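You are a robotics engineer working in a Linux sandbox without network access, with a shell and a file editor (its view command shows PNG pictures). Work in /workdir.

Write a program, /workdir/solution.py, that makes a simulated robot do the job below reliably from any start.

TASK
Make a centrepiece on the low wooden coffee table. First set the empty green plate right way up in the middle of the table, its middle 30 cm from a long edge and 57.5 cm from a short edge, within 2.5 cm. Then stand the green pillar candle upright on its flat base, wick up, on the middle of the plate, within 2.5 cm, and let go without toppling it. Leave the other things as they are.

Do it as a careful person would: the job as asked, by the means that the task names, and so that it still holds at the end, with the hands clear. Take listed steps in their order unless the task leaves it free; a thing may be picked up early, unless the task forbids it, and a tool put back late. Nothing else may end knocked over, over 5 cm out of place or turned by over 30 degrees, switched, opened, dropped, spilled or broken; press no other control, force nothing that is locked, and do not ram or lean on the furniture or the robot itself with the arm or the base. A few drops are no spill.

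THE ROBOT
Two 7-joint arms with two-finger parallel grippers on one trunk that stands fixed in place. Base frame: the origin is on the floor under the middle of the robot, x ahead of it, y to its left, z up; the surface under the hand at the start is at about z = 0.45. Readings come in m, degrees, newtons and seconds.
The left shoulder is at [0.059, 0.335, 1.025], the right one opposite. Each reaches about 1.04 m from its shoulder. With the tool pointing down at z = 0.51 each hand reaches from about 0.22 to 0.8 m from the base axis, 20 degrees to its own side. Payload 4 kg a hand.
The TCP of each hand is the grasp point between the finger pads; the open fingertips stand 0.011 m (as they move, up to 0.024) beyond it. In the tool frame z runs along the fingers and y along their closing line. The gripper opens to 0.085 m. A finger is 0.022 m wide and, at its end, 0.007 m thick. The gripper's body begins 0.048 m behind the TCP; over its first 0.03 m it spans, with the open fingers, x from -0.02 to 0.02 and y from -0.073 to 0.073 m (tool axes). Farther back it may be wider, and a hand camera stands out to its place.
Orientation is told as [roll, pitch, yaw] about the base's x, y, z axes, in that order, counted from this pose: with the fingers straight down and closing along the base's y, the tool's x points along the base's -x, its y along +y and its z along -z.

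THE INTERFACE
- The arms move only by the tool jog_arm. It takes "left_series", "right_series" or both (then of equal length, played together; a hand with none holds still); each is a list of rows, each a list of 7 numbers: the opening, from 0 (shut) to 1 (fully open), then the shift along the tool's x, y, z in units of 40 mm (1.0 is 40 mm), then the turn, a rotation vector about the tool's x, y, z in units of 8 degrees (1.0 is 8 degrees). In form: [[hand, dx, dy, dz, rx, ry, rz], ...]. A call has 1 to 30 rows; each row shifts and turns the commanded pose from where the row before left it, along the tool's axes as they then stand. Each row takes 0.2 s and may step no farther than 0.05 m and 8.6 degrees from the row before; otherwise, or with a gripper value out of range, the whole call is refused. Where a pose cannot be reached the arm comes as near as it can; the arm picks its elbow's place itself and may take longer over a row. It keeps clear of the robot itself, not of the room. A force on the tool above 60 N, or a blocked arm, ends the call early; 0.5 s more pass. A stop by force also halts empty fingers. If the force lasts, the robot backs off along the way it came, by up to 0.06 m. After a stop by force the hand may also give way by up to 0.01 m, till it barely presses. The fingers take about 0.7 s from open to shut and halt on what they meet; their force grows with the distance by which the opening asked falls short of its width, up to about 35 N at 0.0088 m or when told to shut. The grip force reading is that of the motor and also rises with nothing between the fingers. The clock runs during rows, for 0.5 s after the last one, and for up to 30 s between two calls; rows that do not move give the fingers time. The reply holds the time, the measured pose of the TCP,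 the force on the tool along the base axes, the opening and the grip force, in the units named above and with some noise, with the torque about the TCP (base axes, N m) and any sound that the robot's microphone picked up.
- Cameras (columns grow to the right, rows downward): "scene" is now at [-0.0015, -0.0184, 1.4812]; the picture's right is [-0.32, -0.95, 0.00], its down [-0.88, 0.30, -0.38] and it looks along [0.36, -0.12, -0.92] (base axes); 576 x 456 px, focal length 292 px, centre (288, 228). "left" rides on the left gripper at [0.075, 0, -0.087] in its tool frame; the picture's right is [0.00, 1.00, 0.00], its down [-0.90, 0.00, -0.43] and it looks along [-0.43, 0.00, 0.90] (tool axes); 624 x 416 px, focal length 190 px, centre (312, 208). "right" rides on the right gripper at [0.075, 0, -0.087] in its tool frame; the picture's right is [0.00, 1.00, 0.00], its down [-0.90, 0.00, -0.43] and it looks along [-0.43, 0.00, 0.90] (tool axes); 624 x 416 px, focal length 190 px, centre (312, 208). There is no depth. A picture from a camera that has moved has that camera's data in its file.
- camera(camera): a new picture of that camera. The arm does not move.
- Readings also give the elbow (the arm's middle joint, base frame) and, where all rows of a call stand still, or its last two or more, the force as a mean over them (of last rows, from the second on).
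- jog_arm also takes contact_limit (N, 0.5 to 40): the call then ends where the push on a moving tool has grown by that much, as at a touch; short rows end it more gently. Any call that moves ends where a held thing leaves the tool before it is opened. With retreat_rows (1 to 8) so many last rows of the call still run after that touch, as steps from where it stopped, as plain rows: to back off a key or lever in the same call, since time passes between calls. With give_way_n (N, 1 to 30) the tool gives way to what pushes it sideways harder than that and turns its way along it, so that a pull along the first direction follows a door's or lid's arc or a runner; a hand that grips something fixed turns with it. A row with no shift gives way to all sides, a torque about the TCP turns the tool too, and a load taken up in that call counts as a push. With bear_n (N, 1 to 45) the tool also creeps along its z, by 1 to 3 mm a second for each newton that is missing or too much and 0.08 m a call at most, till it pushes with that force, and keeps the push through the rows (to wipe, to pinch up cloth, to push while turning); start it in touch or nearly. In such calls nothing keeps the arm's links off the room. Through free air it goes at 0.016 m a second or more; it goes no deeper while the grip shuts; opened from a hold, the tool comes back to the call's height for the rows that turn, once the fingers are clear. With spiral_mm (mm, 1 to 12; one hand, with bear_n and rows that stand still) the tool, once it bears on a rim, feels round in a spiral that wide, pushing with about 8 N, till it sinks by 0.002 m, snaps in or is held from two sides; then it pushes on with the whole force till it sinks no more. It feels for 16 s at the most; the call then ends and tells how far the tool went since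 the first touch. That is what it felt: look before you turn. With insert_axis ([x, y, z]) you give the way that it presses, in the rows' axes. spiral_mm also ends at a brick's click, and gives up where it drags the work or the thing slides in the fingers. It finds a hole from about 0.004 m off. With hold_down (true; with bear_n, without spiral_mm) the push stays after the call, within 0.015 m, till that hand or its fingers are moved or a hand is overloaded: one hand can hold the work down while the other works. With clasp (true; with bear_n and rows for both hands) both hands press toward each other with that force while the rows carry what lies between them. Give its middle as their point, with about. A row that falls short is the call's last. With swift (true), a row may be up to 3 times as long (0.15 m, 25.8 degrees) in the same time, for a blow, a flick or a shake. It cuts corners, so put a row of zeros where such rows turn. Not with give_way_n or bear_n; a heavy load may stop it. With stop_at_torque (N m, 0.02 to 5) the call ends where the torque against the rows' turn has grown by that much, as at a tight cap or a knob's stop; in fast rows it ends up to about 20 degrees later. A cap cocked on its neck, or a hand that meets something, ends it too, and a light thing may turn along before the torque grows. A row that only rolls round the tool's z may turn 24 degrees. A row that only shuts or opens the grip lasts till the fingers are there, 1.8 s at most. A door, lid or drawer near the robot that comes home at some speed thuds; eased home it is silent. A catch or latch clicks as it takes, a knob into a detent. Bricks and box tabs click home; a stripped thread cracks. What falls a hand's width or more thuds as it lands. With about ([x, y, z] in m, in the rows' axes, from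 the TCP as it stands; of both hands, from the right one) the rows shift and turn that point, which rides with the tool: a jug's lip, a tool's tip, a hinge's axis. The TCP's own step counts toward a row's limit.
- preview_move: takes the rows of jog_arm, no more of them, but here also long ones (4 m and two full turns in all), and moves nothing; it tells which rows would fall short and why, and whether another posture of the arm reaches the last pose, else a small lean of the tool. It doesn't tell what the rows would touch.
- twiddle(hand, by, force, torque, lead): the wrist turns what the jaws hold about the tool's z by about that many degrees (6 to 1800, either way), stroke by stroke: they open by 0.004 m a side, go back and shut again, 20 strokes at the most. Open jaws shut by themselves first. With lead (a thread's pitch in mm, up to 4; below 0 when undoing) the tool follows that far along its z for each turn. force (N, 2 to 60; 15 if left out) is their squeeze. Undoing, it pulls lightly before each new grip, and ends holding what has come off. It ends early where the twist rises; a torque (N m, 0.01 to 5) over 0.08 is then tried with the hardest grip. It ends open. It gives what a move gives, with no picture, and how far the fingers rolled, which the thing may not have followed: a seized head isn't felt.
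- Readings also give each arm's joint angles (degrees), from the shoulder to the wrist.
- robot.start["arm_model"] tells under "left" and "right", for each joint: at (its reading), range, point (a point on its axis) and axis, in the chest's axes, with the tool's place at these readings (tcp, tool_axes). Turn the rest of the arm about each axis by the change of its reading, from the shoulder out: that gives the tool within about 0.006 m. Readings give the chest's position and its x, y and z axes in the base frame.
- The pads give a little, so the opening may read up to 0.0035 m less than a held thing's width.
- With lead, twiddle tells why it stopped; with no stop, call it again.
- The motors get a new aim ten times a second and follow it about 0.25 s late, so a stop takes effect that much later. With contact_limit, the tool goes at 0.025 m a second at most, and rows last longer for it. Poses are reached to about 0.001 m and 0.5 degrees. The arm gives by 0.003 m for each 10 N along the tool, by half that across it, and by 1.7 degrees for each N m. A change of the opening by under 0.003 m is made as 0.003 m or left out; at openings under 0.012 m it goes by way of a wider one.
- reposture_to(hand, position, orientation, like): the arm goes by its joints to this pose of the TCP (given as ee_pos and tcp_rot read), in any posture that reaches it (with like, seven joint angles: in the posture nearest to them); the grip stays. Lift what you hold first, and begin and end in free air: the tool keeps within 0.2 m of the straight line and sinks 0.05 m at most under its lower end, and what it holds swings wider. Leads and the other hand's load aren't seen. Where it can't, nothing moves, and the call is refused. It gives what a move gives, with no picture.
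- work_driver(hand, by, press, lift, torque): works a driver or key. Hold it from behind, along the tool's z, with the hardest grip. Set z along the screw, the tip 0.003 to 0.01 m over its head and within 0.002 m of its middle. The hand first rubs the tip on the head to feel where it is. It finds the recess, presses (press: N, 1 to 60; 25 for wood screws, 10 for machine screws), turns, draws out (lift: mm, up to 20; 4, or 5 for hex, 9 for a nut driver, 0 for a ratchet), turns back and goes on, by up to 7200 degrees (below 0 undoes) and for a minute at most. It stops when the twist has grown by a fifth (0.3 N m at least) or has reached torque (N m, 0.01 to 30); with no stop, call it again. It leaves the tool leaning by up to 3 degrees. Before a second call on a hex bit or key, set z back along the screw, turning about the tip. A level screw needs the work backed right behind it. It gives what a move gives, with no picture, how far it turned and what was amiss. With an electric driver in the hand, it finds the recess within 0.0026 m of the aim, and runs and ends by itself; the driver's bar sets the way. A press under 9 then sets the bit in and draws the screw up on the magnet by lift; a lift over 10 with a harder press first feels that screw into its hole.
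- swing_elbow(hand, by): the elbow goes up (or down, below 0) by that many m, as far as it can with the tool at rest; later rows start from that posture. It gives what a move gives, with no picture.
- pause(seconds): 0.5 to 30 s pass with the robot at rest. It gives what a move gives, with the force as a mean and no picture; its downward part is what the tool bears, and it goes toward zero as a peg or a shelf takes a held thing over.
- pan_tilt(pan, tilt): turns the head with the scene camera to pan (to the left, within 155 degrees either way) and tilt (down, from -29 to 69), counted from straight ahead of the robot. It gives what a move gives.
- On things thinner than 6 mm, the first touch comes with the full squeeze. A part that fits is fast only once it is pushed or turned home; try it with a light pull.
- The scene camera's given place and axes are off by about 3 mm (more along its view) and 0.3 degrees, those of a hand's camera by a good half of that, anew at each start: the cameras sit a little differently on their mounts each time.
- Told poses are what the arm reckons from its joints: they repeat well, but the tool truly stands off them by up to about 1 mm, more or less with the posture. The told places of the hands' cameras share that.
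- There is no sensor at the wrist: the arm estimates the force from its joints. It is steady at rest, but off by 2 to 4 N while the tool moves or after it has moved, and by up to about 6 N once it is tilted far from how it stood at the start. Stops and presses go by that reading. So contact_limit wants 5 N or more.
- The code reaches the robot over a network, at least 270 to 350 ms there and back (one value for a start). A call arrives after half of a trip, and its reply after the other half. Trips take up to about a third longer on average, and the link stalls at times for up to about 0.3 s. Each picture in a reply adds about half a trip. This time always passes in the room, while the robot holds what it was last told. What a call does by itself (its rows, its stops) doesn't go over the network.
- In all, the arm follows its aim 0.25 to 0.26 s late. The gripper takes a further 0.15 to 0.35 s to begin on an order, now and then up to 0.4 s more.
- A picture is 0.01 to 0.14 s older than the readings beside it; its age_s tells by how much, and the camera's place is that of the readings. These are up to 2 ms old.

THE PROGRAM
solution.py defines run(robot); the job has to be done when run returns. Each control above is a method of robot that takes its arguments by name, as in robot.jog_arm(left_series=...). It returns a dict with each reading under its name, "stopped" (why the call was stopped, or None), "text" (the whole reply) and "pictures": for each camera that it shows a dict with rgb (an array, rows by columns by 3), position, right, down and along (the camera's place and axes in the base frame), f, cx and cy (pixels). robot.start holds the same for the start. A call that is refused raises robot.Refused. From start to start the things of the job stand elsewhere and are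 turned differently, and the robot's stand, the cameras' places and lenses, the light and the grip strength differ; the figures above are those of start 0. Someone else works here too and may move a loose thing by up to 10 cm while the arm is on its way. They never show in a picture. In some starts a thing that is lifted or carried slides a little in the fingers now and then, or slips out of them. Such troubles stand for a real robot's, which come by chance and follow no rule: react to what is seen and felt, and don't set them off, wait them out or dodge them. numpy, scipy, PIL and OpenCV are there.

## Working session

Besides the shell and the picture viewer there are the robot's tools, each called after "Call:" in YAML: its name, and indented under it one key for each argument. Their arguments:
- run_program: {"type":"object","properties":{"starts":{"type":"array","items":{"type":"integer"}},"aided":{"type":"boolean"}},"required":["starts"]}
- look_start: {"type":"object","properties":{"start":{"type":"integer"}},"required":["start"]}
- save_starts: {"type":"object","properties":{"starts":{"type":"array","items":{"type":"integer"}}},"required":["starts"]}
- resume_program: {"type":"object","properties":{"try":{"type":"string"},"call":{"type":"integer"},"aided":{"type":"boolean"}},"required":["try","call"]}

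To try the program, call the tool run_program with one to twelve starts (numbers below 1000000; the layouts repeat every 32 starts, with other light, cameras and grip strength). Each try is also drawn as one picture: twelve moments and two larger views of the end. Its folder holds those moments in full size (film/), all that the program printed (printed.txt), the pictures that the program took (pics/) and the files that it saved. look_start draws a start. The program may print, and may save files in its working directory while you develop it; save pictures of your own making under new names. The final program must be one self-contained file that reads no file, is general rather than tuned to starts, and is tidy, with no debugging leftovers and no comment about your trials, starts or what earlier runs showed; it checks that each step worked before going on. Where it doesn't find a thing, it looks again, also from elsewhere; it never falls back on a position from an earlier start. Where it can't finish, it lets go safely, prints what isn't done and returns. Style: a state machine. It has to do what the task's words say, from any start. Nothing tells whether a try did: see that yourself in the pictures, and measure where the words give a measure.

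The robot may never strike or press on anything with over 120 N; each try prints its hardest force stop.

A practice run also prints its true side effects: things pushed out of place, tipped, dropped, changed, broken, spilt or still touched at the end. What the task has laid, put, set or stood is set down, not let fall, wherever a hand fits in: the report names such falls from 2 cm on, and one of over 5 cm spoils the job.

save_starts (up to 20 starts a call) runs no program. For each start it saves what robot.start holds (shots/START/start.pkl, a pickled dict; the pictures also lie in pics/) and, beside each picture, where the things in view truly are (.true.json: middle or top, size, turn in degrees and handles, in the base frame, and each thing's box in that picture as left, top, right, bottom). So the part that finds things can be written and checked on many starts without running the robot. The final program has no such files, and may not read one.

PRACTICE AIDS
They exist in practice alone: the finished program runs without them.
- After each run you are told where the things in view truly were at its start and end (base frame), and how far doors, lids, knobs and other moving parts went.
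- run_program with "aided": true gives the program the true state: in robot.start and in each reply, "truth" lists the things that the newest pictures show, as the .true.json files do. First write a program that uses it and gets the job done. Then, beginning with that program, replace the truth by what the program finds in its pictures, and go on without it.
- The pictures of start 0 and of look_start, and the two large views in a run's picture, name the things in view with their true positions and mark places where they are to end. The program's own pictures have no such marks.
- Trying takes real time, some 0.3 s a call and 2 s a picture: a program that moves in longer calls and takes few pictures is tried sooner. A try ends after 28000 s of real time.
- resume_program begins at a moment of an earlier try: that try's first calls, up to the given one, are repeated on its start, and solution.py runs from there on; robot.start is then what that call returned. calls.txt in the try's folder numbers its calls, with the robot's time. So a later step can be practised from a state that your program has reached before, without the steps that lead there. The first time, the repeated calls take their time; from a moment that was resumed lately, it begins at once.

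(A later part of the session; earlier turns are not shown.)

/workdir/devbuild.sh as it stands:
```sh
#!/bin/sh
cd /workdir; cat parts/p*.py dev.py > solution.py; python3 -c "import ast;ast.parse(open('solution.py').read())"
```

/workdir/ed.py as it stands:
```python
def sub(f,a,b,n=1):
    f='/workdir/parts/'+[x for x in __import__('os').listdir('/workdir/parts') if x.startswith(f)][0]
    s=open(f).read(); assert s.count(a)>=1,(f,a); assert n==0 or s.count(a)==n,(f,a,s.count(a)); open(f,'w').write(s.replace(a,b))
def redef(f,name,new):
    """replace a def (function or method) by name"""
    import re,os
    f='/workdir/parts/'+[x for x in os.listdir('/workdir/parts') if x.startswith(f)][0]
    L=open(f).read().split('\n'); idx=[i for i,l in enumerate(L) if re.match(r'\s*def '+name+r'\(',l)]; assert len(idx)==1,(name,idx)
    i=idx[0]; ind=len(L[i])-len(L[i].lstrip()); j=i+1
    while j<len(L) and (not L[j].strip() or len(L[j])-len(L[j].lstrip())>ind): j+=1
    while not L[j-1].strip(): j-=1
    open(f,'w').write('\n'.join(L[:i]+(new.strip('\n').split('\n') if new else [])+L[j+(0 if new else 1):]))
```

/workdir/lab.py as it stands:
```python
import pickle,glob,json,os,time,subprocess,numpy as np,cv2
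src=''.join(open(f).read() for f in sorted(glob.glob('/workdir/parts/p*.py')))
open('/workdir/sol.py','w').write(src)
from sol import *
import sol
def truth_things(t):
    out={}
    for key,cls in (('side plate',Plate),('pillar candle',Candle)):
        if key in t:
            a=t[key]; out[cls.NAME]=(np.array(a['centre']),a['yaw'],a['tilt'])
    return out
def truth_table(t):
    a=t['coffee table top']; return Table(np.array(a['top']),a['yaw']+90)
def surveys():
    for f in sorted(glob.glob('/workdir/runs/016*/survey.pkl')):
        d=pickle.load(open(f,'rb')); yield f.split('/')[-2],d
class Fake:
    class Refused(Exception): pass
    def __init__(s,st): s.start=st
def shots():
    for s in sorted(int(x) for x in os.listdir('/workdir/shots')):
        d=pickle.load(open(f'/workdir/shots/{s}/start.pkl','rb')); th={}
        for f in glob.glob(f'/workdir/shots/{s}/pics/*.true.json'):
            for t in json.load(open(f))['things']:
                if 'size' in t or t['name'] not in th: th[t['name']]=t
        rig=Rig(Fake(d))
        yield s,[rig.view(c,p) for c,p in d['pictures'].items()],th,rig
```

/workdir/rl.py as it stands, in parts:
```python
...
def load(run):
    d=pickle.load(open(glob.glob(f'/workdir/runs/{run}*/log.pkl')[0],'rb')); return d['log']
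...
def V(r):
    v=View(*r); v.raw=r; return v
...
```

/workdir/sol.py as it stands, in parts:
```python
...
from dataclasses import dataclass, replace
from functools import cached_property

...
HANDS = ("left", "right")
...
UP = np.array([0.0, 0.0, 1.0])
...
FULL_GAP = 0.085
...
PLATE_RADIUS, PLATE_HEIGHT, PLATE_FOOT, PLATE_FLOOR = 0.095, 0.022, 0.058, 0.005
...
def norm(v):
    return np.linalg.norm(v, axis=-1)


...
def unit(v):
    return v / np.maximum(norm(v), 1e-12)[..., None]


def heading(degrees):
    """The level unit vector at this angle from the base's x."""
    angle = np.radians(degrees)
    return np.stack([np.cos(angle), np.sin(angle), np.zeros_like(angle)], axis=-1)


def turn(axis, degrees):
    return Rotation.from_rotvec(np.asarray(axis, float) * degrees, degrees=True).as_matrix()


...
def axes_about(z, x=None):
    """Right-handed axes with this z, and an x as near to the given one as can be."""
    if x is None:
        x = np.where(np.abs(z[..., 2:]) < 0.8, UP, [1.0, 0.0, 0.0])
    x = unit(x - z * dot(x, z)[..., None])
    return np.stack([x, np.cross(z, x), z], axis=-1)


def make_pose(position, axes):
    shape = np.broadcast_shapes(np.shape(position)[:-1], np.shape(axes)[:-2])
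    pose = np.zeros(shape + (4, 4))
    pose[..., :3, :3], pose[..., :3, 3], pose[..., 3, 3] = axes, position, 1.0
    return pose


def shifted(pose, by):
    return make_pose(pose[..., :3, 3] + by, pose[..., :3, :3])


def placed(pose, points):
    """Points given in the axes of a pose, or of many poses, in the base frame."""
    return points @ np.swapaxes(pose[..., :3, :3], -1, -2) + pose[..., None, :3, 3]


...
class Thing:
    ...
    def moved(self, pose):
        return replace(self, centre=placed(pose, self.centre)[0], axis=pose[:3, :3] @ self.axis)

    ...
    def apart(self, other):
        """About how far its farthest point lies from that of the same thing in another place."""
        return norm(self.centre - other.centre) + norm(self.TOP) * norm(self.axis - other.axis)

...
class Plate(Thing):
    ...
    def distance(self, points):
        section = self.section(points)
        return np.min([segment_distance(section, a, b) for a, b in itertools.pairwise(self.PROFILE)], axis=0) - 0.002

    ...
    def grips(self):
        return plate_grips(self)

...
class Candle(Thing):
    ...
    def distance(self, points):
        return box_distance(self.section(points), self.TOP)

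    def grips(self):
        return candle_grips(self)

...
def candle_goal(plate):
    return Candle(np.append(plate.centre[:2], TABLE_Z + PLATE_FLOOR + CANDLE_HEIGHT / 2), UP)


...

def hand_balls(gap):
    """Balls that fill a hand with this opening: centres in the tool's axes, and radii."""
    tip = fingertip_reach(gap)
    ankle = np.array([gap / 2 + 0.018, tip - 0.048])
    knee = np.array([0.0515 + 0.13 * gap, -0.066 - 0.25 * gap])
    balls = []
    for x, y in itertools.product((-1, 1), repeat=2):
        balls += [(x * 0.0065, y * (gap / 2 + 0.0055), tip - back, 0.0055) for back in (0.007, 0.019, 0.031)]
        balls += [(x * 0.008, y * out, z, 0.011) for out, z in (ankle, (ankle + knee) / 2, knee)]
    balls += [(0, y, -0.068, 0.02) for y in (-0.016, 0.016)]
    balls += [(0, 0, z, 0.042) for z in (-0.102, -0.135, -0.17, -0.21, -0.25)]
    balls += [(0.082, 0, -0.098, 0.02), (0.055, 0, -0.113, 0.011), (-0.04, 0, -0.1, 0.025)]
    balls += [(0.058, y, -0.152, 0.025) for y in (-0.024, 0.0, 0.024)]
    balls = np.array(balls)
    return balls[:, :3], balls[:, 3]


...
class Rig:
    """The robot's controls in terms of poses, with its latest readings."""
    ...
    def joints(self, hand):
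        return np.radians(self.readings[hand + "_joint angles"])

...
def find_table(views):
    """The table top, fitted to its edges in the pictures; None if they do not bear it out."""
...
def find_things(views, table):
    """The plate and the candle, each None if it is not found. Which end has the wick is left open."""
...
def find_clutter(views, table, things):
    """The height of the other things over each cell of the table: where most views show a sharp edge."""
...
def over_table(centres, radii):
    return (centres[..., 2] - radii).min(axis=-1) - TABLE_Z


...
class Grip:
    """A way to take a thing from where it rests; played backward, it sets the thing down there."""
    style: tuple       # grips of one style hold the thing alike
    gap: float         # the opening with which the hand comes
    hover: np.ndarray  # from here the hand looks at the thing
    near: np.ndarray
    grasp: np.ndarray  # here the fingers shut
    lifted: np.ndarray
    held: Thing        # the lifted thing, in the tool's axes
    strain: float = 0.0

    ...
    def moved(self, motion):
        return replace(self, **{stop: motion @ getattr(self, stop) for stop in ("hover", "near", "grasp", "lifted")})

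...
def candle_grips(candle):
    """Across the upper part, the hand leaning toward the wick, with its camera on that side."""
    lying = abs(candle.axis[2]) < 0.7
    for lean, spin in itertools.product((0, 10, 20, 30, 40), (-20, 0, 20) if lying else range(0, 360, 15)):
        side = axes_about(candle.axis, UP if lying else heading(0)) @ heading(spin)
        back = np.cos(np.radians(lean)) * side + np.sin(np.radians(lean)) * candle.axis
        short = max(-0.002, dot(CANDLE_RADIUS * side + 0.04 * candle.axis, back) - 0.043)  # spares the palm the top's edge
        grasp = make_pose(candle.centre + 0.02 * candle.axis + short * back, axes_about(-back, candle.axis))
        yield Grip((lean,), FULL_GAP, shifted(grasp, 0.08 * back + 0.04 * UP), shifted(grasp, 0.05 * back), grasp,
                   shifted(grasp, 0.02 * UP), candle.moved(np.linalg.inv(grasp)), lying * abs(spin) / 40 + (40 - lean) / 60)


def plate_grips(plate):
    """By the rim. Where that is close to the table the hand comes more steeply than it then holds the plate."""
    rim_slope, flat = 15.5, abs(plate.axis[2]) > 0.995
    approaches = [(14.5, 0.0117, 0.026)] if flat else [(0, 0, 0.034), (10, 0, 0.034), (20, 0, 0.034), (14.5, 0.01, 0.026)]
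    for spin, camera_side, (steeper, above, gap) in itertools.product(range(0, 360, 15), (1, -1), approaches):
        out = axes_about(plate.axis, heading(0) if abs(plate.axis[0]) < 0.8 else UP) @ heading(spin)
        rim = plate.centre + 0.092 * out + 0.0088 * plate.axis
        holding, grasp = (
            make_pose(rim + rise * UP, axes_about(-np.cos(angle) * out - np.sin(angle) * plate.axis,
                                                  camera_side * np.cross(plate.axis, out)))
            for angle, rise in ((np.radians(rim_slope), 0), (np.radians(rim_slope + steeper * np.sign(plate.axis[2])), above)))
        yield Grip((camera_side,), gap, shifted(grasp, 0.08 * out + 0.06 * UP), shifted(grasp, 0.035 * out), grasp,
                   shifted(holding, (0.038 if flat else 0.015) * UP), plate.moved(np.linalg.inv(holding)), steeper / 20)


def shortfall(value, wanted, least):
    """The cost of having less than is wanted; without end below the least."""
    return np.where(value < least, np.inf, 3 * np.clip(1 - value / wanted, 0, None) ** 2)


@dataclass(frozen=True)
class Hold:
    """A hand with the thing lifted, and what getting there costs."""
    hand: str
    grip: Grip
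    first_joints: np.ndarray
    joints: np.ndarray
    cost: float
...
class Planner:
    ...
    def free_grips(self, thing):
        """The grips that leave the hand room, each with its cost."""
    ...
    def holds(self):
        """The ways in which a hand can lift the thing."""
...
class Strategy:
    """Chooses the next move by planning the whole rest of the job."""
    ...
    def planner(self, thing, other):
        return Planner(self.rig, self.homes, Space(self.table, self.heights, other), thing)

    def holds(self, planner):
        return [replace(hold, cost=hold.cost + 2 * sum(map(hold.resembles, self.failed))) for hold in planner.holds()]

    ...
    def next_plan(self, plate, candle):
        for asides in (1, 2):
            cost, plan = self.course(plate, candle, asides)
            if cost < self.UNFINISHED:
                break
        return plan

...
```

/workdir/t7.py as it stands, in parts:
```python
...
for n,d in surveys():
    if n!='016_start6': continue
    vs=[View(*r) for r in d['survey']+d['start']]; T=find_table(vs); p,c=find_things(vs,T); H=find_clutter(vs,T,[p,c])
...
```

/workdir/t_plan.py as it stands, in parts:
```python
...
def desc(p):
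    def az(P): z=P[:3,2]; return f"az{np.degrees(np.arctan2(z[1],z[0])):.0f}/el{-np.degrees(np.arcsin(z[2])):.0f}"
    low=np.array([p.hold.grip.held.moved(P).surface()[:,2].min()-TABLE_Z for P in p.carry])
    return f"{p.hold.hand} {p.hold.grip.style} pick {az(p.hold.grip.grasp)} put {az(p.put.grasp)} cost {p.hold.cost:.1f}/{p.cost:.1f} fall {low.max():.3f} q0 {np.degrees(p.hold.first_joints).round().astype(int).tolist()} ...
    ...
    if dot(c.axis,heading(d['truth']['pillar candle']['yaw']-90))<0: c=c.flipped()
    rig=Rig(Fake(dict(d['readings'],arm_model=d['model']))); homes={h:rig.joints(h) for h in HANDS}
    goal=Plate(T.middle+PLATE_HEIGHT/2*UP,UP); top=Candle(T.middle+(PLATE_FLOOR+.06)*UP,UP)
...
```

View /workdir/v/t.png

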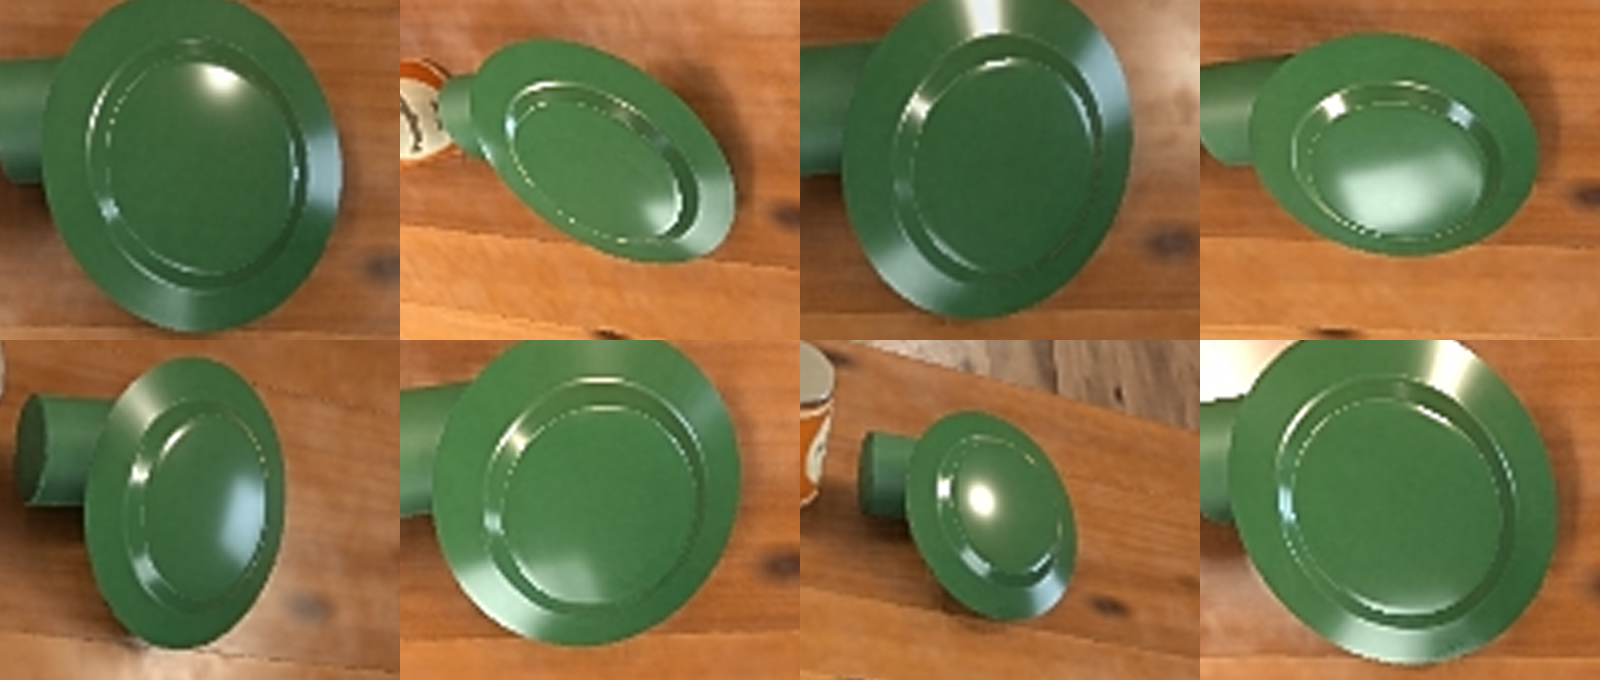

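```bash
cd /workdir && python3 - <<'EOF'
import os; os.chdir('/workdir')
from ed import *
redef('p6','plate_grips','''
def plate_grips(plate):
    """By the rim, squarely or askew. Near the table the hand comes more steeply than it then holds the plate."""
    slope, flat, level = np.radians(15.5), plate.axis[2] > 0.995, np.array([1.0, 1.0, 0.0])
    approaches = [(14.5, 0.026)] if flat else [(0, 0.03), (15, 0.034), (25, 0.038), (35, 0.044)]
    for spin, camera_side, skew, (steeper, gap) in itertools.product(range(0, 360, 15), (1, -1), (0, -40, 40), approaches):
        out = axes_about(plate.axis, heading(0) if abs(plate.axis[0]) < 0.8 else UP) @ heading(spin)
        square = axes_about(-np.cos(slope) * out - np.sin(slope) * plate.axis, camera_side * np.cross(plate.axis, out))
        holding = make_pose(plate.centre + 0.092 * out + 0.0088 * plate.axis, square @ turn([0, 1, 0], skew))
        grasp = pitched(holding, steeper, 0.011)
        centres, radii = hand_balls(gap)
        grasp = shifted(grasp, max(0, 0.0015 - over_table(placed(grasp, centres), radii)) * UP)
        room = (plate.distance(placed(grasp, centres)) - radii).min()
        if room > (-0.003 if flat else 0.002):
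            upward = max(0, np.arcsin(holding[2, 2]))
            rise = 0.038 if flat else 0.02 + 2 * PLATE_RADIUS * np.sin(upward)
            yield Grip((camera_side, skew), gap, shifted(grasp, 0.08 * unit(out * level) + 0.06 * UP),
                       shifted(grasp, (0.042 if skew else 0.035) * unit(out * level)), grasp,
                       shifted(pitched(holding, np.degrees(upward), 0), rise * UP), plate.moved(np.linalg.inv(holding)),
                       steeper / 20 + abs(skew) / 15 + (0 if flat else shortfall(room, 0.008, 0)))


def pitched(tool, degrees, ahead):
    """The tool pointing more steeply down, turned about a point so far ahead of it."""
    axes = turn(unit(np.cross(UP, tool[:3, 2])), degrees) @ tool[:3, :3]
    return make_pose(tool[:3, 3] + ahead * (tool[:3, 2] - axes[:, 2]), axes)
''')
sub('p1','def hand_balls(gap):','@lru_cache\ndef hand_balls(gap):')
sub('p1','from functools import cached_property','from functools import cached_property, lru_cache')
from rl import *
from t_plan import desc
p=Plate(np.array([0,0,.461]),UP)
for g in list(p.grips())[:6]:
    c,r=hand_balls(g.gap); print(g.style,g.grasp[:3,3].round(4),round(np.degrees(np.arcsin(-g.grasp[2,2]))),round(np.degrees(np.arcsin(g.grasp[2,0]))),(p.distance(placed(g.grasp,c))-r).min().round(4))
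for n,d in surveys():
    if n!='016_start6': continue
    vs=[V(r) for r in d['survey']+d['start']]; T=find_table(vs); p,c=find_things(vs,T); H=find_clutter(vs,T,[p,c])
    rig=Rig(Fake(dict(d['readings'],arm_model=d['model']))); homes={h:rig.joints(h) for h in HANDS}
    pickle.dump((d['readings'],d['model'],T,H,p,c),open('v/six.pkl','wb'))
    S=Strategy(rig,homes,T,H,[]); P=S.planner(p,c); t0=time.time(); G=P.free_grips(p); print(len(G),time.time()-t0)
    for g,cost in G:
        z=g.grasp[:3,2]; o=g.grasp[:3,3]-p.centre; w=placed(g.grasp,np.array([0,0,-.31]))[0]; ds=[round(float(norm(w-rig.arms[h].shoulder)),2) for h in HANDS]
        cc,r=hand_balls(g.gap)
        if min(ds)<.75: print(g.style,g.gap,'phi',round(np.degrees(np.arctan2(o[1],o[0]))),'az',round(np.degrees(np.arctan2(z[1],z[0]))),'el',round(np.degrees(np.arcsin(-z[2]))),'h',round(g.grasp[2,3]-.45,3),'self',(p.distance(placed(g.grasp,cc))-r).min().round(4),'cost',round(float(cost),1),ds)
    hs=P.holds(); print(len(hs))
EOF
```

```text
(1, 0) [0.0909 0.     0.4815] 30 0 0.0002
(1, -40) [ 0.0913 -0.0006  0.4818] 26 -9 -0.0001
(1, 40) [0.0913 0.0006 0.4818] 26 9 -0.0001
(-1, 0) [0.0909 0.     0.4815] 30 0 0.0002
(-1, -40) [0.0913 0.0006 0.4818] 26 -9 -0.0001
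(-1, 40) [ 0.0913 -0.0006  0.4818] 26 9 -0.0001
265 0.5155692100524902
(1, -40) 0.044 phi -60 az 84 el 23 h 0.066 self 0.0107 cost 4.9 [1.04, 0.73]
(-1, 40) 0.044 phi -60 az 84 el 23 h 0.066 self 0.0107 cost 4.9 [1.04, 0.73]
(1, -40) 0.038 phi -74 az 70 el 8 h 0.059 self 0.0084 cost 4.0 [1.03, 0.7]
(1, -40) 0.044 phi -74 az 70 el 18 h 0.059 self 0.0106 cost 4.5 [1.0, 0.67]
(-1, 40) 0.038 phi -74 az 70 el 8 h 0.059 self 0.0084 cost 4.0 [1.03, 0.7]
(-1, 40) 0.044 phi -74 az 70 el 18 h 0.059 self 0.0106 cost 4.5 [1.0, 0.67]
(1, -40) 0.03 phi -88 az 55 el -22 h 0.138 self 0.0303 cost 2.7 [1.0, 0.7]
(1, -40) 0.044 phi -88 az 55 el 13 h 0.052 self 0.0096 cost 4.4 [0.95, 0.62]
(-1, 40) 0.03 phi -88 az 55 el -22 h 0.138 self 0.0303 cost 2.7 [1.0, 0.7]
(-1, 40) 0.044 phi -88 az 55 el 13 h 0.052 self 0.0096 cost 4.4 [0.95, 0.62]
(1, 0) 0.034 phi -102 az 82 el -2 h 0.075 self 0.0027 cost 2.1 [1.07, 0.74]
(1, 0) 0.044 phi -102 az 82 el 18 h 0.043 self 0.0094 cost 1.8 [1.03, 0.69]
(1, -40) 0.03 phi -102 az 40 el -26 h 0.155 self 0.0405 cost 2.7 [0.93, 0.67]
(1, -40) 0.034 phi -102 az 40 el -11 h 0.093 self 0.0115 cost 3.4 [0.93, 0.64]
(-1, 0) 0.044 phi -102 az 82 el 18 h 0.043 self 0.0094 cost 1.8 [1.03, 0.69]
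(-1, 40) 0.03 phi -102 az 40 el -26 h 0.155 self 0.0405 cost 2.7 [0.93, 0.67]
(-1, 40) 0.034 phi -102 az 40 el -11 h 0.093 self 0.0115 cost 3.4 [0.93, 0.64]
(1, 0) 0.03 phi -116 az 67 el -22 h 0.137 self 0.0396 cost 0.0 [1.02, 0.71]
(1, 0) 0.034 phi -116 az 67 el -7 h 0.088 self 0.014 cost 0.8 [1.01, 0.69]
(1, -40) 0.03 phi -116 az 23 el -30 h 0.168 self 0.0534 cost 2.7 [0.86, 0.65]
(1, -40) 0.034 phi -117 az 23 el -15 h 0.108 self 0.028 cost 3.4 [0.85, 0.62]
(1, -40) 0.038 phi -117 az 23 el -5 h 0.075 self 0.0068 cost 4.0 [0.83, 0.6]
(1, 40) 0.044 phi -117 az 104 el 31 h 0.038 self 0.0034 cost 5.4 [1.03, 0.73]
(-1, 0) 0.03 phi -116 az 67 el -22 h 0.137 self 0.0396 cost 0.0 [1.02, 0.71]
(-1, 0) 0.034 phi -116 az 67 el -7 h 0.076 self 0.0079 cost 0.8 [1.02, 0.7]
(-1, -40) 0.044 phi -117 az 104 el 31 h 0.038 self 0.0034 cost 5.4 [1.03, 0.73]
(-1, 40) 0.03 phi -116 az 23 el -30 h 0.168 self 0.0534 cost 2.7 [0.86, 0.65]
(-1, 40) 0.034 phi -117 az 23 el -15 h 0.108 self 0.028 cost 3.4 [0.85, 0.62]
(-1, 40) 0.038 phi -117 az 23 el -5 h 0.075 self 0.0068 cost 4.0 [0.83, 0.6]
(1, 0) 0.03 phi -131 az 52 el -27 h 0.157 self 0.0496 cost 0.0 [0.95, 0.67]
(1, 0) 0.034 phi -131 az 52 el -12 h 0.098 self 0.0258 cost 0.8 [0.95, 0.64]
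(1, 0) 0.038 phi -131 az 52 el -2 h 0.073 self 0.0079 cost 1.3 [0.93, 0.62]
(1, -40) 0.03 phi -131 az 6 el -32 h 0.176 self 0.0597 cost 2.7 [0.79, 0.66]
(1, -40) 0.034 phi -132 az 6 el -17 h 0.116 self 0.0375 cost 3.4 [0.77, 0.63]
(1, -40) 0.038 phi -132 az 6 el -7 h 0.078 self 0.0095 cost 3.9 [0.76, 0.61]
(-1, 0) 0.03 phi -131 az 52 el -27 h 0.157 self 0.0496 cost 0.0 [0.95, 0.67]
(-1, 0) 0.034 phi -131 az 52 el -12 h 0.095 self 0.0231 cost 0.8 [0.95, 0.65]
(-1, 0) 0.038 phi -131 az 52 el -2 h 0.071 self 0.007 cost 1.3 [0.93, 0.62]
(-1, 40) 0.03 phi -131 az 6 el -32 h 0.176 self 0.0597 cost 2.7 [0.79, 0.66]
(-1, 40) 0.034 phi -132 az 6 el -17 h 0.116 self 0.0375 cost 3.4 [0.77, 0.63]
(-1, 40) 0.038 phi -132 az 6 el -7 h 0.078 self 0.0095 cost 3.9 [0.76, 0.61]
(1, 0) 0.03 phi -146 az 36 el -31 h 0.172 self 0.0638 cost 0.0 [0.87, 0.65]
(1, 0) 0.034 phi -146 az 36 el -16 h 0.113 self 0.039 cost 0.8 [0.87, 0.62]
(1, 0) 0.038 phi -146 az 36 el -6 h 0.08 self 0.0131 cost 1.2 [0.86, 0.6]
(1, 0) 0.044 phi -146 az 36 el 4 h 0.064 self 0.0049 cost 2.2 [0.83, 0.56]
(1, -40) 0.03 phi -146 az -11 el -32 h 0.178 self 0.0613 cost 2.7 [0.73, 0.69]
(1, -40) 0.034 phi -147 az -11 el -17 h 0.118 self 0.04 cost 3.4 [0.7, 0.67]
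(1, 40) 0.03 phi -146 az 76 el -15 h 0.114 self 0.0276 cost 2.7 [1.01, 0.71]
(1, 40) 0.034 phi -146 az 76 el 0 h 0.076 self 0.0114 cost 3.4 [0.99, 0.67]
(-1, 0) 0.03 phi -146 az 36 el -31 h 0.172 self 0.0638 cost 0.0 [0.87, 0.65]
(-1, 0) 0.034 phi -146 az 36 el -16 h 0.113 self 0.039 cost 0.8 [0.87, 0.62]
(-1, 0) 0.038 phi -146 az 36 el -6 h 0.077 self 0.0106 cost 1.2 [0.86, 0.6]
(-1, 0) 0.044 phi -146 az 36 el 4 h 0.064 self 0.0049 cost 2.2 [0.83, 0.56]
(-1, -40) 0.03 phi -146 az 76 el -15 h 0.107 self 0.0227 cost 2.7 [1.01, 0.71]
(-1, 40) 0.03 phi -146 az -11 el -32 h 0.178 self 0.0613 cost 2.7 [0.73, 0.69]
(-1, 40) 0.034 phi -147 az -11 el -17 h 0.118 self 0.04 cost 3.4 [0.7, 0.67]
(1, 0) 0.03 phi -162 az 20 el -34 h 0.184 self 0.0691 cost 0.0 [0.8, 0.65]
(1, 0) 0.034 phi -162 az 20 el -19 h 0.126 self 0.0489 cost 0.8 [0.79, 0.62]
(1, -40) 0.03 phi -162 az -28 el -31 h 0.174 self 0.06 cost 2.7 [0.69, 0.74]
(1, -40) 0.034 phi -163 az -28 el -16 h 0.114 self 0.0384 cost 3.4 [0.66, 0.73]
(1, -40) 0.038 phi -163 az -28 el -6 h 0.077 self 0.0126 cost 3.9 [0.64, 0.71]
(1, -40) 0.044 phi -163 az -28 el 4 h 0.065 self 0.0026 cost 5.8 [0.61, 0.68]
(1, 40) 0.03 phi -162 az 62 el -20 h 0.128 self 0.0335 cost 2.7 [0.95, 0.67]
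(1, 40) 0.034 phi -162 az 62 el -5 h 0.089 self 0.0235 cost 3.4 [0.93, 0.63]
(-1, 0) 0.03 phi -162 az 20 el -34 h 0.184 self 0.0691 cost 0.0 [0.8, 0.65]
(-1, 0) 0.034 phi -162 az 20 el -19 h 0.126 self 0.0489 cost 0.8 [0.79, 0.62]
(-1, -40) 0.03 phi -162 az 62 el -20 h 0.128 self 0.0335 cost 2.7 [0.95, 0.67]
(-1, -40) 0.034 phi -162 az 62 el -5 h 0.071 self 0.0099 cost 3.4 [0.94, 0.65]
(-1, 40) 0.03 phi -162 az -28 el -31 h 0.174 self 0.06 cost 2.7 [0.69, 0.74]
(-1, 40) 0.034 phi -163 az -28 el -16 h 0.114 self 0.0384 cost 3.4 [0.66, 0.73]
(-1, 40) 0.038 phi -163 az -28 el -6 h 0.083 self 0.0186 cost 3.9 [0.64, 0.71]
(-1, 40) 0.044 phi -163 az -28 el 4 h 0.065 self 0.0026 cost 5.8 [0.61, 0.68]
(1, 0) 0.03 phi -179 az 2 el -36 h 0.19 self 0.0728 cost 0.0 [0.74, 0.68]
(1, -40) 0.03 phi -179 az -45 el -29 h 0.164 self 0.0552 cost 2.7 [0.67, 0.8]
(1, -40) 0.034 phi -179 az -45 el -14 h 0.103 self 0.0316 cost 3.4 [0.65, 0.8]
(1, -40) 0.038 phi -179 az -45 el -4 h 0.073 self 0.0108 cost 3.9 [0.62, 0.78]
(1, 40) 0.03 phi -179 az 47 el -25 h 0.147 self 0.0485 cost 2.7 [0.87, 0.65]
(1, 40) 0.034 phi -178 az 47 el -10 h 0.099 self 0.0296 cost 3.4 [0.86, 0.61]
(1, 40) 0.038 phi -178 az 47 el 0 h 0.073 self 0.0112 cost 3.9 [0.85, 0.58]
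(-1, 0) 0.03 phi -179 az 2 el -36 h 0.19 self 0.0728 cost 0.0 [0.74, 0.68]
(-1, -40) 0.03 phi -179 az 47 el -25 h 0.147 self 0.0485 cost 2.7 [0.87, 0.65]
(-1, -40) 0.034 phi -178 az 47 el -10 h 0.085 self 0.0205 cost 3.4 [0.87, 0.62]
(-1, -40) 0.038 phi -178 az 47 el 0 h 0.066 self 0.0044 cost 4.5 [0.85, 0.59]
(-1, 40) 0.03 phi -179 az -45 el -29 h 0.164 self 0.0552 cost 2.7 [0.67, 0.8]
(-1, 40) 0.034 phi -179 az -45 el -14 h 0.106 self 0.0336 cost 3.4 [0.64, 0.8]
(-1, 40) 0.038 phi -179 az -45 el -4 h 0.081 self 0.0177 cost 3.9 [0.62, 0.78]
(1, 0) 0.03 phi 165 az -16 el -36 h 0.19 self 0.0731 cost 0.0 [0.7, 0.73]
(1, 0) 0.034 phi 165 az -16 el -21 h 0.133 self 0.0553 cost 0.8 [0.66, 0.72]
(1, -40) 0.03 phi 165 az -61 el -25 h 0.15 self 0.0504 cost 2.7 [0.68, 0.87]
(1, -40) 0.034 phi 164 az -61 el -10 h 0.087 self 0.0222 cost 3.4 [0.66, 0.87]
(1, -40) 0.038 phi 164 az -61 el 0 h 0.067 self 0.0053 cost 4.2 [0.63, 0.85]
(1, 40) 0.03 phi 165 az 31 el -28 h 0.162 self 0.0545 cost 2.7 [0.8, 0.65]
(1, 40) 0.034 phi 165 az 31 el -13 h 0.105 self 0.0333 cost 3.4 [0.79, 0.62]
(1, 40) 0.038 phi 165 az 31 el -3 h 0.08 self 0.0172 cost 3.9 [0.77, 0.59]
(-1, 0) 0.03 phi 165 az -16 el -36 h 0.19 self 0.0731 cost 0.0 [0.7, 0.73]
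(-1, 0) 0.034 phi 165 az -16 el -21 h 0.133 self 0.0553 cost 0.8 [0.66, 0.72]
(-1, -40) 0.03 phi 165 az 31 el -28 h 0.162 self 0.0545 cost 2.7 [0.8, 0.65]
(-1, -40) 0.034 phi 165 az 31 el -13 h 0.101 self 0.0304 cost 3.4 [0.8, 0.62]
(-1, -40) 0.038 phi 165 az 31 el -3 h 0.072 self 0.0102 cost 3.9 [0.78, 0.6]
(-1, 40) 0.03 phi 165 az -61 el -25 h 0.15 self 0.0504 cost 2.7 [0.68, 0.87]
(-1, 40) 0.034 phi 164 az -61 el -10 h 0.1 self 0.0303 cost 3.4 [0.65, 0.86]
(-1, 40) 0.038 phi 164 az -61 el 0 h 0.074 self 0.0124 cost 3.9 [0.63, 0.85]
(1, 0) 0.03 phi 148 az -33 el -34 h 0.185 self 0.0697 cost 0.0 [0.68, 0.8]
(1, 0) 0.034 phi 148 az -33 el -19 h 0.127 self 0.0499 cost 0.8 [0.64, 0.79]
(1, 0) 0.038 phi 148 az -33 el -9 h 0.085 self 0.0198 cost 1.2 [0.63, 0.78]
(1, 0) 0.044 phi 148 az -33 el 1 h 0.07 self 0.0087 cost 1.8 [0.59, 0.76]
(1, -40) 0.03 phi 148 az -76 el -21 h 0.131 self 0.0354 cost 2.7 [0.72, 0.94]
(1, -40) 0.034 phi 148 az -76 el -6 h 0.072 self 0.011 cost 3.4 [0.7, 0.94]
(1, 40) 0.03 phi 148 az 15 el -31 h 0.173 self 0.0594 cost 2.7 [0.74, 0.68]
(1, 40) 0.034 phi 149 az 15 el -16 h 0.113 self 0.0377 cost 3.4 [0.73, 0.65]
(1, 40) 0.038 phi 149 az 15 el -6 h 0.083 self 0.0189 cost 3.9 [0.71, 0.62]
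(-1, 0) 0.03 phi 148 az -33 el -34 h 0.185 self 0.0697 cost 0.0 [0.68, 0.8]
(-1, 0) 0.034 phi 148 az -33 el -19 h 0.127 self 0.0499 cost 0.8 [0.64, 0.79]
(-1, 0) 0.038 phi 148 az -33 el -9 h 0.085 self 0.0198 cost 1.2 [0.63, 0.78]
(-1, 0) 0.044 phi 148 az -33 el 1 h 0.07 self 0.0087 cost 1.8 [0.59, 0.76]
(-1, -40) 0.03 phi 148 az 15 el -31 h 0.173 self 0.0594 cost 2.7 [0.74, 0.68]
(-1, -40) 0.034 phi 149 az 15 el -16 h 0.113 self 0.0377 cost 3.4 [0.73, 0.65]
(-1, -40) 0.038 phi 149 az 15 el -6 h 0.076 self 0.0126 cost 3.9 [0.71, 0.63]
(-1, 40) 0.03 phi 148 az -76 el -21 h 0.131 self 0.0354 cost 2.7 [0.72, 0.94]
(-1, 40) 0.034 phi 148 az -76 el -6 h 0.09 self 0.0245 cost 3.4 [0.69, 0.93]
(1, 0) 0.03 phi 132 az -50 el -32 h 0.174 self 0.0657 cost 0.0 [0.68, 0.87]
(1, 0) 0.034 phi 132 az -50 el -17 h 0.115 self 0.0407 cost 0.8 [0.66, 0.87]
(1, 0) 0.038 phi 132 az -50 el -7 h 0.077 self 0.0113 cost 1.2 [0.64, 0.86]
(1, 0) 0.044 phi 132 az -50 el 3 h 0.065 self 0.0061 cost 1.9 [0.6, 0.84]
(1, 40) 0.03 phi 132 az -3 el -32 h 0.177 self 0.0613 cost 2.7 [0.7, 0.72]
(1, 40) 0.034 phi 133 az -3 el -17 h 0.118 self 0.0401 cost 3.4 [0.67, 0.7]
(1, 40) 0.038 phi 133 az -3 el -7 h 0.081 self 0.014 cost 3.9 [0.66, 0.69]
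(1, 40) 0.044 phi 133 az -3 el 3 h 0.067 self 0.0039 cost 5.2 [0.62, 0.65]
(-1, 0) 0.03 phi 132 az -50 el -32 h 0.174 self 0.0657 cost 0.0 [0.68, 0.87]
(-1, 0) 0.034 phi 132 az -50 el -17 h 0.115 self 0.0407 cost 0.8 [0.66, 0.87]
(-1, 0) 0.038 phi 132 az -50 el -7 h 0.081 self 0.014 cost 1.2 [0.64, 0.86]
(-1, 0) 0.044 phi 132 az -50 el 3 h 0.065 self 0.0061 cost 1.9 [0.6, 0.84]
(-1, -40) 0.03 phi 132 az -3 el -32 h 0.177 self 0.0613 cost 2.7 [0.7, 0.72]
(-1, -40) 0.034 phi 133 az -3 el -17 h 0.118 self 0.0401 cost 3.4 [0.67, 0.7]
(-1, -40) 0.038 phi 133 az -3 el -7 h 0.079 self 0.0117 cost 3.9 [0.66, 0.69]
(-1, -40) 0.044 phi 133 az -3 el 3 h 0.067 self 0.0039 cost 5.2 [0.62, 0.65]
(-1, 40) 0.034 phi 132 az -90 el 0 h 0.078 self 0.0135 cost 3.4 [0.74, 0.99]
(1, 0) 0.03 phi 117 az -66 el -28 h 0.159 self 0.0515 cost 0.0 [0.72, 0.94]
(1, 0) 0.034 phi 117 az -66 el -13 h 0.098 self 0.0261 cost 0.8 [0.7, 0.95]
(1, 0) 0.038 phi 117 az -66 el -3 h 0.072 self 0.0076 cost 1.3 [0.67, 0.93]
(1, 40) 0.03 phi 117 az -20 el -32 h 0.176 self 0.06 cost 2.7 [0.68, 0.79]
(1, 40) 0.034 phi 118 az -20 el -17 h 0.117 self 0.038 cost 3.4 [0.65, 0.77]
(1, 40) 0.038 phi 118 az -20 el -7 h 0.078 self 0.0097 cost 3.9 [0.63, 0.76]
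(1, 40) 0.044 phi 118 az -20 el 3 h 0.066 self 0.0027 cost 5.7 [0.59, 0.73]
(-1, 0) 0.03 phi 117 az -66 el -28 h 0.159 self 0.0515 cost 0.0 [0.72, 0.94]
(-1, 0) 0.034 phi 117 az -66 el -13 h 0.099 self 0.0275 cost 0.8 [0.7, 0.95]
(-1, 0) 0.038 phi 117 az -66 el -3 h 0.074 self 0.0086 cost 1.2 [0.67, 0.93]
(-1, -40) 0.03 phi 117 az -20 el -32 h 0.176 self 0.06 cost 2.7 [0.68, 0.79]
(-1, -40) 0.034 phi 118 az -20 el -17 h 0.117 self 0.038 cost 3.4 [0.65, 0.77]
(-1, -40) 0.038 phi 118 az -20 el -7 h 0.078 self 0.0097 cost 3.9 [0.63, 0.76]
(-1, -40) 0.044 phi 118 az -20 el 3 h 0.066 self 0.0027 cost 5.7 [0.59, 0.73]
(1, 40) 0.03 phi 102 az -37 el -30 h 0.169 self 0.0552 cost 2.7 [0.68, 0.86]
(1, 40) 0.034 phi 103 az -37 el -15 h 0.109 self 0.0294 cost 3.4 [0.65, 0.85]
(1, 40) 0.038 phi 103 az -37 el -5 h 0.076 self 0.0073 cost 3.9 [0.63, 0.84]
(-1, -40) 0.03 phi 102 az -37 el -30 h 0.169 self 0.0552 cost 2.7 [0.68, 0.86]
(-1, -40) 0.034 phi 103 az -37 el -15 h 0.109 self 0.0294 cost 3.4 [0.65, 0.85]
(-1, -40) 0.038 phi 103 az -37 el -5 h 0.076 self 0.0073 cost 3.9 [0.63, 0.84]
(1, 40) 0.03 phi 88 az -53 el -27 h 0.157 self 0.0422 cost 2.7 [0.71, 0.93]
(1, 40) 0.034 phi 88 az -53 el -12 h 0.096 self 0.0142 cost 3.4 [0.69, 0.93]
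(-1, -40) 0.03 phi 88 az -53 el -27 h 0.157 self 0.0422 cost 2.7 [0.71, 0.93]
(-1, -40) 0.034 phi 88 az -53 el -12 h 0.096 self 0.0142 cost 3.4 [0.69, 0.93]
(1, 40) 0.044 phi 74 az -69 el 12 h 0.053 self 0.008 cost 4.7 [0.69, 0.95]
(-1, -40) 0.044 phi 74 az -69 el 12 h 0.053 self 0.008 cost 4.7 [0.69, 0.95]
86
```

```bash
cd /workdir && python3 - <<'EOF'
import os; os.chdir('/workdir')
from ed import *
redef('p6','plate_grips','''
def plate_grips(plate):
    """By the rim. Near the table the hand comes more steeply than it then holds the plate, and levels as it lifts."""
    slope, flat = np.radians(15.5), plate.axis[2] > 0.995
    approaches = [(14.5, 0.026)] if flat else [(0, 0.03), (15, 0.034), (25, 0.038), (32, 0.042), (39, 0.046)]
    for spin, camera_side, (steeper, gap) in itertools.product(range(0, 360, 15 if flat else 6), (1, -1), approaches):
        out = axes_about(plate.axis, heading(0) if abs(plate.axis[0]) < 0.8 else UP) @ heading(spin)
        axes = axes_about(-np.cos(slope) * out - np.sin(slope) * plate.axis, camera_side * np.cross(plate.axis, out))
        holding = make_pose(plate.centre + 0.092 * out + 0.0088 * plate.axis, axes)
        grasp, (centres, radii) = pitched(holding, steeper, 0.011), hand_balls(gap)
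        clearing = max(0, 0.0015 - over_table(placed(grasp, centres), radii))
        grasp = shifted(grasp, clearing * UP)
        room = 0.01 if flat else (plate.distance(placed(grasp, centres)) - radii).min()
        if clearing < gap / 2 and room > 0.002:
            away, upward = unit(out * [1, 1, 0]), max(0, np.arcsin(holding[2, 2]))
            rise = 0.038 if flat else 0.02 + 2 * PLATE_RADIUS * np.sin(upward)
            yield Grip(camera_side, gap, shifted(grasp, 0.08 * away + 0.06 * UP), shifted(grasp, 0.035 * away), grasp,
                       shifted(pitched(holding, np.degrees(upward), 0), rise * UP), plate.moved(np.linalg.inv(holding)),
                       steeper / 20 + shortfall(room, 0.01, 0))
''')
sub('p6','yield Grip((lean,), FULL_GAP','yield Grip(lean, FULL_GAP')
sub('p6','style: tuple       #','style: int         #')
EOF
cat > t_six.py <<'EOF'
from rl import *
from t_plan import desc
rd,model,T,H,p,c=pickle.load(open('v/six.pkl','rb'))
rig=Rig(Fake(dict(rd,arm_model=model))); homes={h:rig.joints(h) for h in HANDS}
S=Strategy(rig,homes,T,H,[]); P=S.planner(p,c); t0=time.time(); hs=P.holds(); print(len(hs),time.time()-t0); seen=set()
for h in sorted(hs,key=lambda h:h.cost):
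    g=h.grip; z=g.grasp[:3,2]; o=g.grasp[:3,3]-p.centre; cc,r=hand_balls(g.gap)
    if id(g) in seen: continue
    seen.add(id(g)); print(h.hand,g.style,g.gap,'phi',round(np.degrees(np.arctan2(o[1],o[0]))),'az',round(np.degrees(np.arctan2(z[1],z[0]))),'el',round(np.degrees(np.arcsin(-z[2]))),'h',round(g.grasp[2,3]-.45,3),'self',(p.distance(placed(g.grasp,cc))-r).min().round(4),'cost',round(float(h.cost),1))
for k in range(4):
    t0=time.time(); pl=S.next_plan(p,c)
    if pl is None: print('   none',round(time.time()-t0)); break
    print('  ',pl.thing.NAME,pl.target.centre[:2].round(2),desc(pl),round(time.time()-t0),'s')
    if pl.thing.NAME=='plate': p=pl.target
    else: c=pl.target
    if c.apart(candle_goal(p))<.01: break
EOF
python3 t_six.py; ./devbuild.sh
```

```text
83 1.1345860958099365
right 1 0.046 phi -111 az 73 el 19 h 0.043 self 0.0093 cost 3.3
right -1 0.046 phi -111 az 73 el 19 h 0.043 self 0.0093 cost 3.5
right 1 0.046 phi -116 az 67 el 17 h 0.044 self 0.0049 cost 3.8
right -1 0.046 phi -116 az 67 el 17 h 0.044 self 0.0049 cost 3.9
right 1 0.046 phi -105 az 79 el 21 h 0.041 self 0.008 cost 4.0
right -1 0.046 phi -105 az 79 el 21 h 0.041 self 0.008 cost 4.0
right 1 0.042 phi -105 az 79 el 14 h 0.048 self 0.0059 cost 4.1
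right -1 0.042 phi -105 az 79 el 14 h 0.048 self 0.0059 cost 4.2
left -1 0.046 phi 99 az -84 el 17 h 0.044 self 0.0056 cost 4.8
left 1 0.046 phi 99 az -84 el 17 h 0.044 self 0.0056 cost 5.0
   plate [ 0.51 -0.12] right -1 pick az73/el19 put az75/el30 cost 3.5/7.2 fall 0.050 q0 [-15, 76, 6, 92, 93, -77, -82] 4 s
   candle [ 0.51 -0.12] right 40 pick az52/el50 put az90/el40 cost 0.5/2.2 fall 0.039 q0 [31, 65, 36, 94, 70, -52, 125] 2 s
```

```bash
cd /workdir && wc -l parts/*.py dev.py && cat build.sh devbuild.sh ed.py
```

```text
  318 parts/p1_base.py
  116 parts/p2_rig.py
  126 parts/p3_view.py
  171 parts/p4_things.py
   79 parts/p5_space.py
  240 parts/p6_plan.py
   61 parts/p7_strategy.py
  326 parts/p8_job.py
   63 dev.py
 1500 total
#!/bin/sh
cd /workdir; cat parts/p*.py > ${1:-solution.py}
#!/bin/sh
cd /workdir; cat parts/p*.py dev.py > solution.py; python3 -c "import ast;ast.parse(open('solution.py').read())"
def sub(f,a,b,n=1):
    f='/workdir/parts/'+[x for x in __import__('os').listdir('/workdir/parts') if x.startswith(f)][0]
    s=open(f).read(); assert s.count(a)>=1,(f,a); assert n==0 or s.count(a)==n,(f,a,s.count(a)); open(f,'w').write(s.replace(a,b))
def redef(f,name,new):
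    """replace a def (function or method) by name"""
    import re,os
    f='/workdir/parts/'+[x for x in os.listdir('/workdir/parts') if x.startswith(f)][0]
    L=open(f).read().split('\n'); idx=[i for i,l in enumerate(L) if re.match(r'\s*def '+name+r'\(',l)]; assert len(idx)==1,(name,idx)
    i=idx[0]; ind=len(L[i])-len(L[i].lstrip()); j=i+1
    while j<len(L) and (not L[j].strip() or len(L[j])-len(L[j].lstrip())>ind): j+=1
    while not L[j-1].strip(): j-=1
    open(f,'w').write('\n'.join(L[:i]+(new.strip('\n').split('\n') if new else [])+L[j+(0 if new else 1):]))
```

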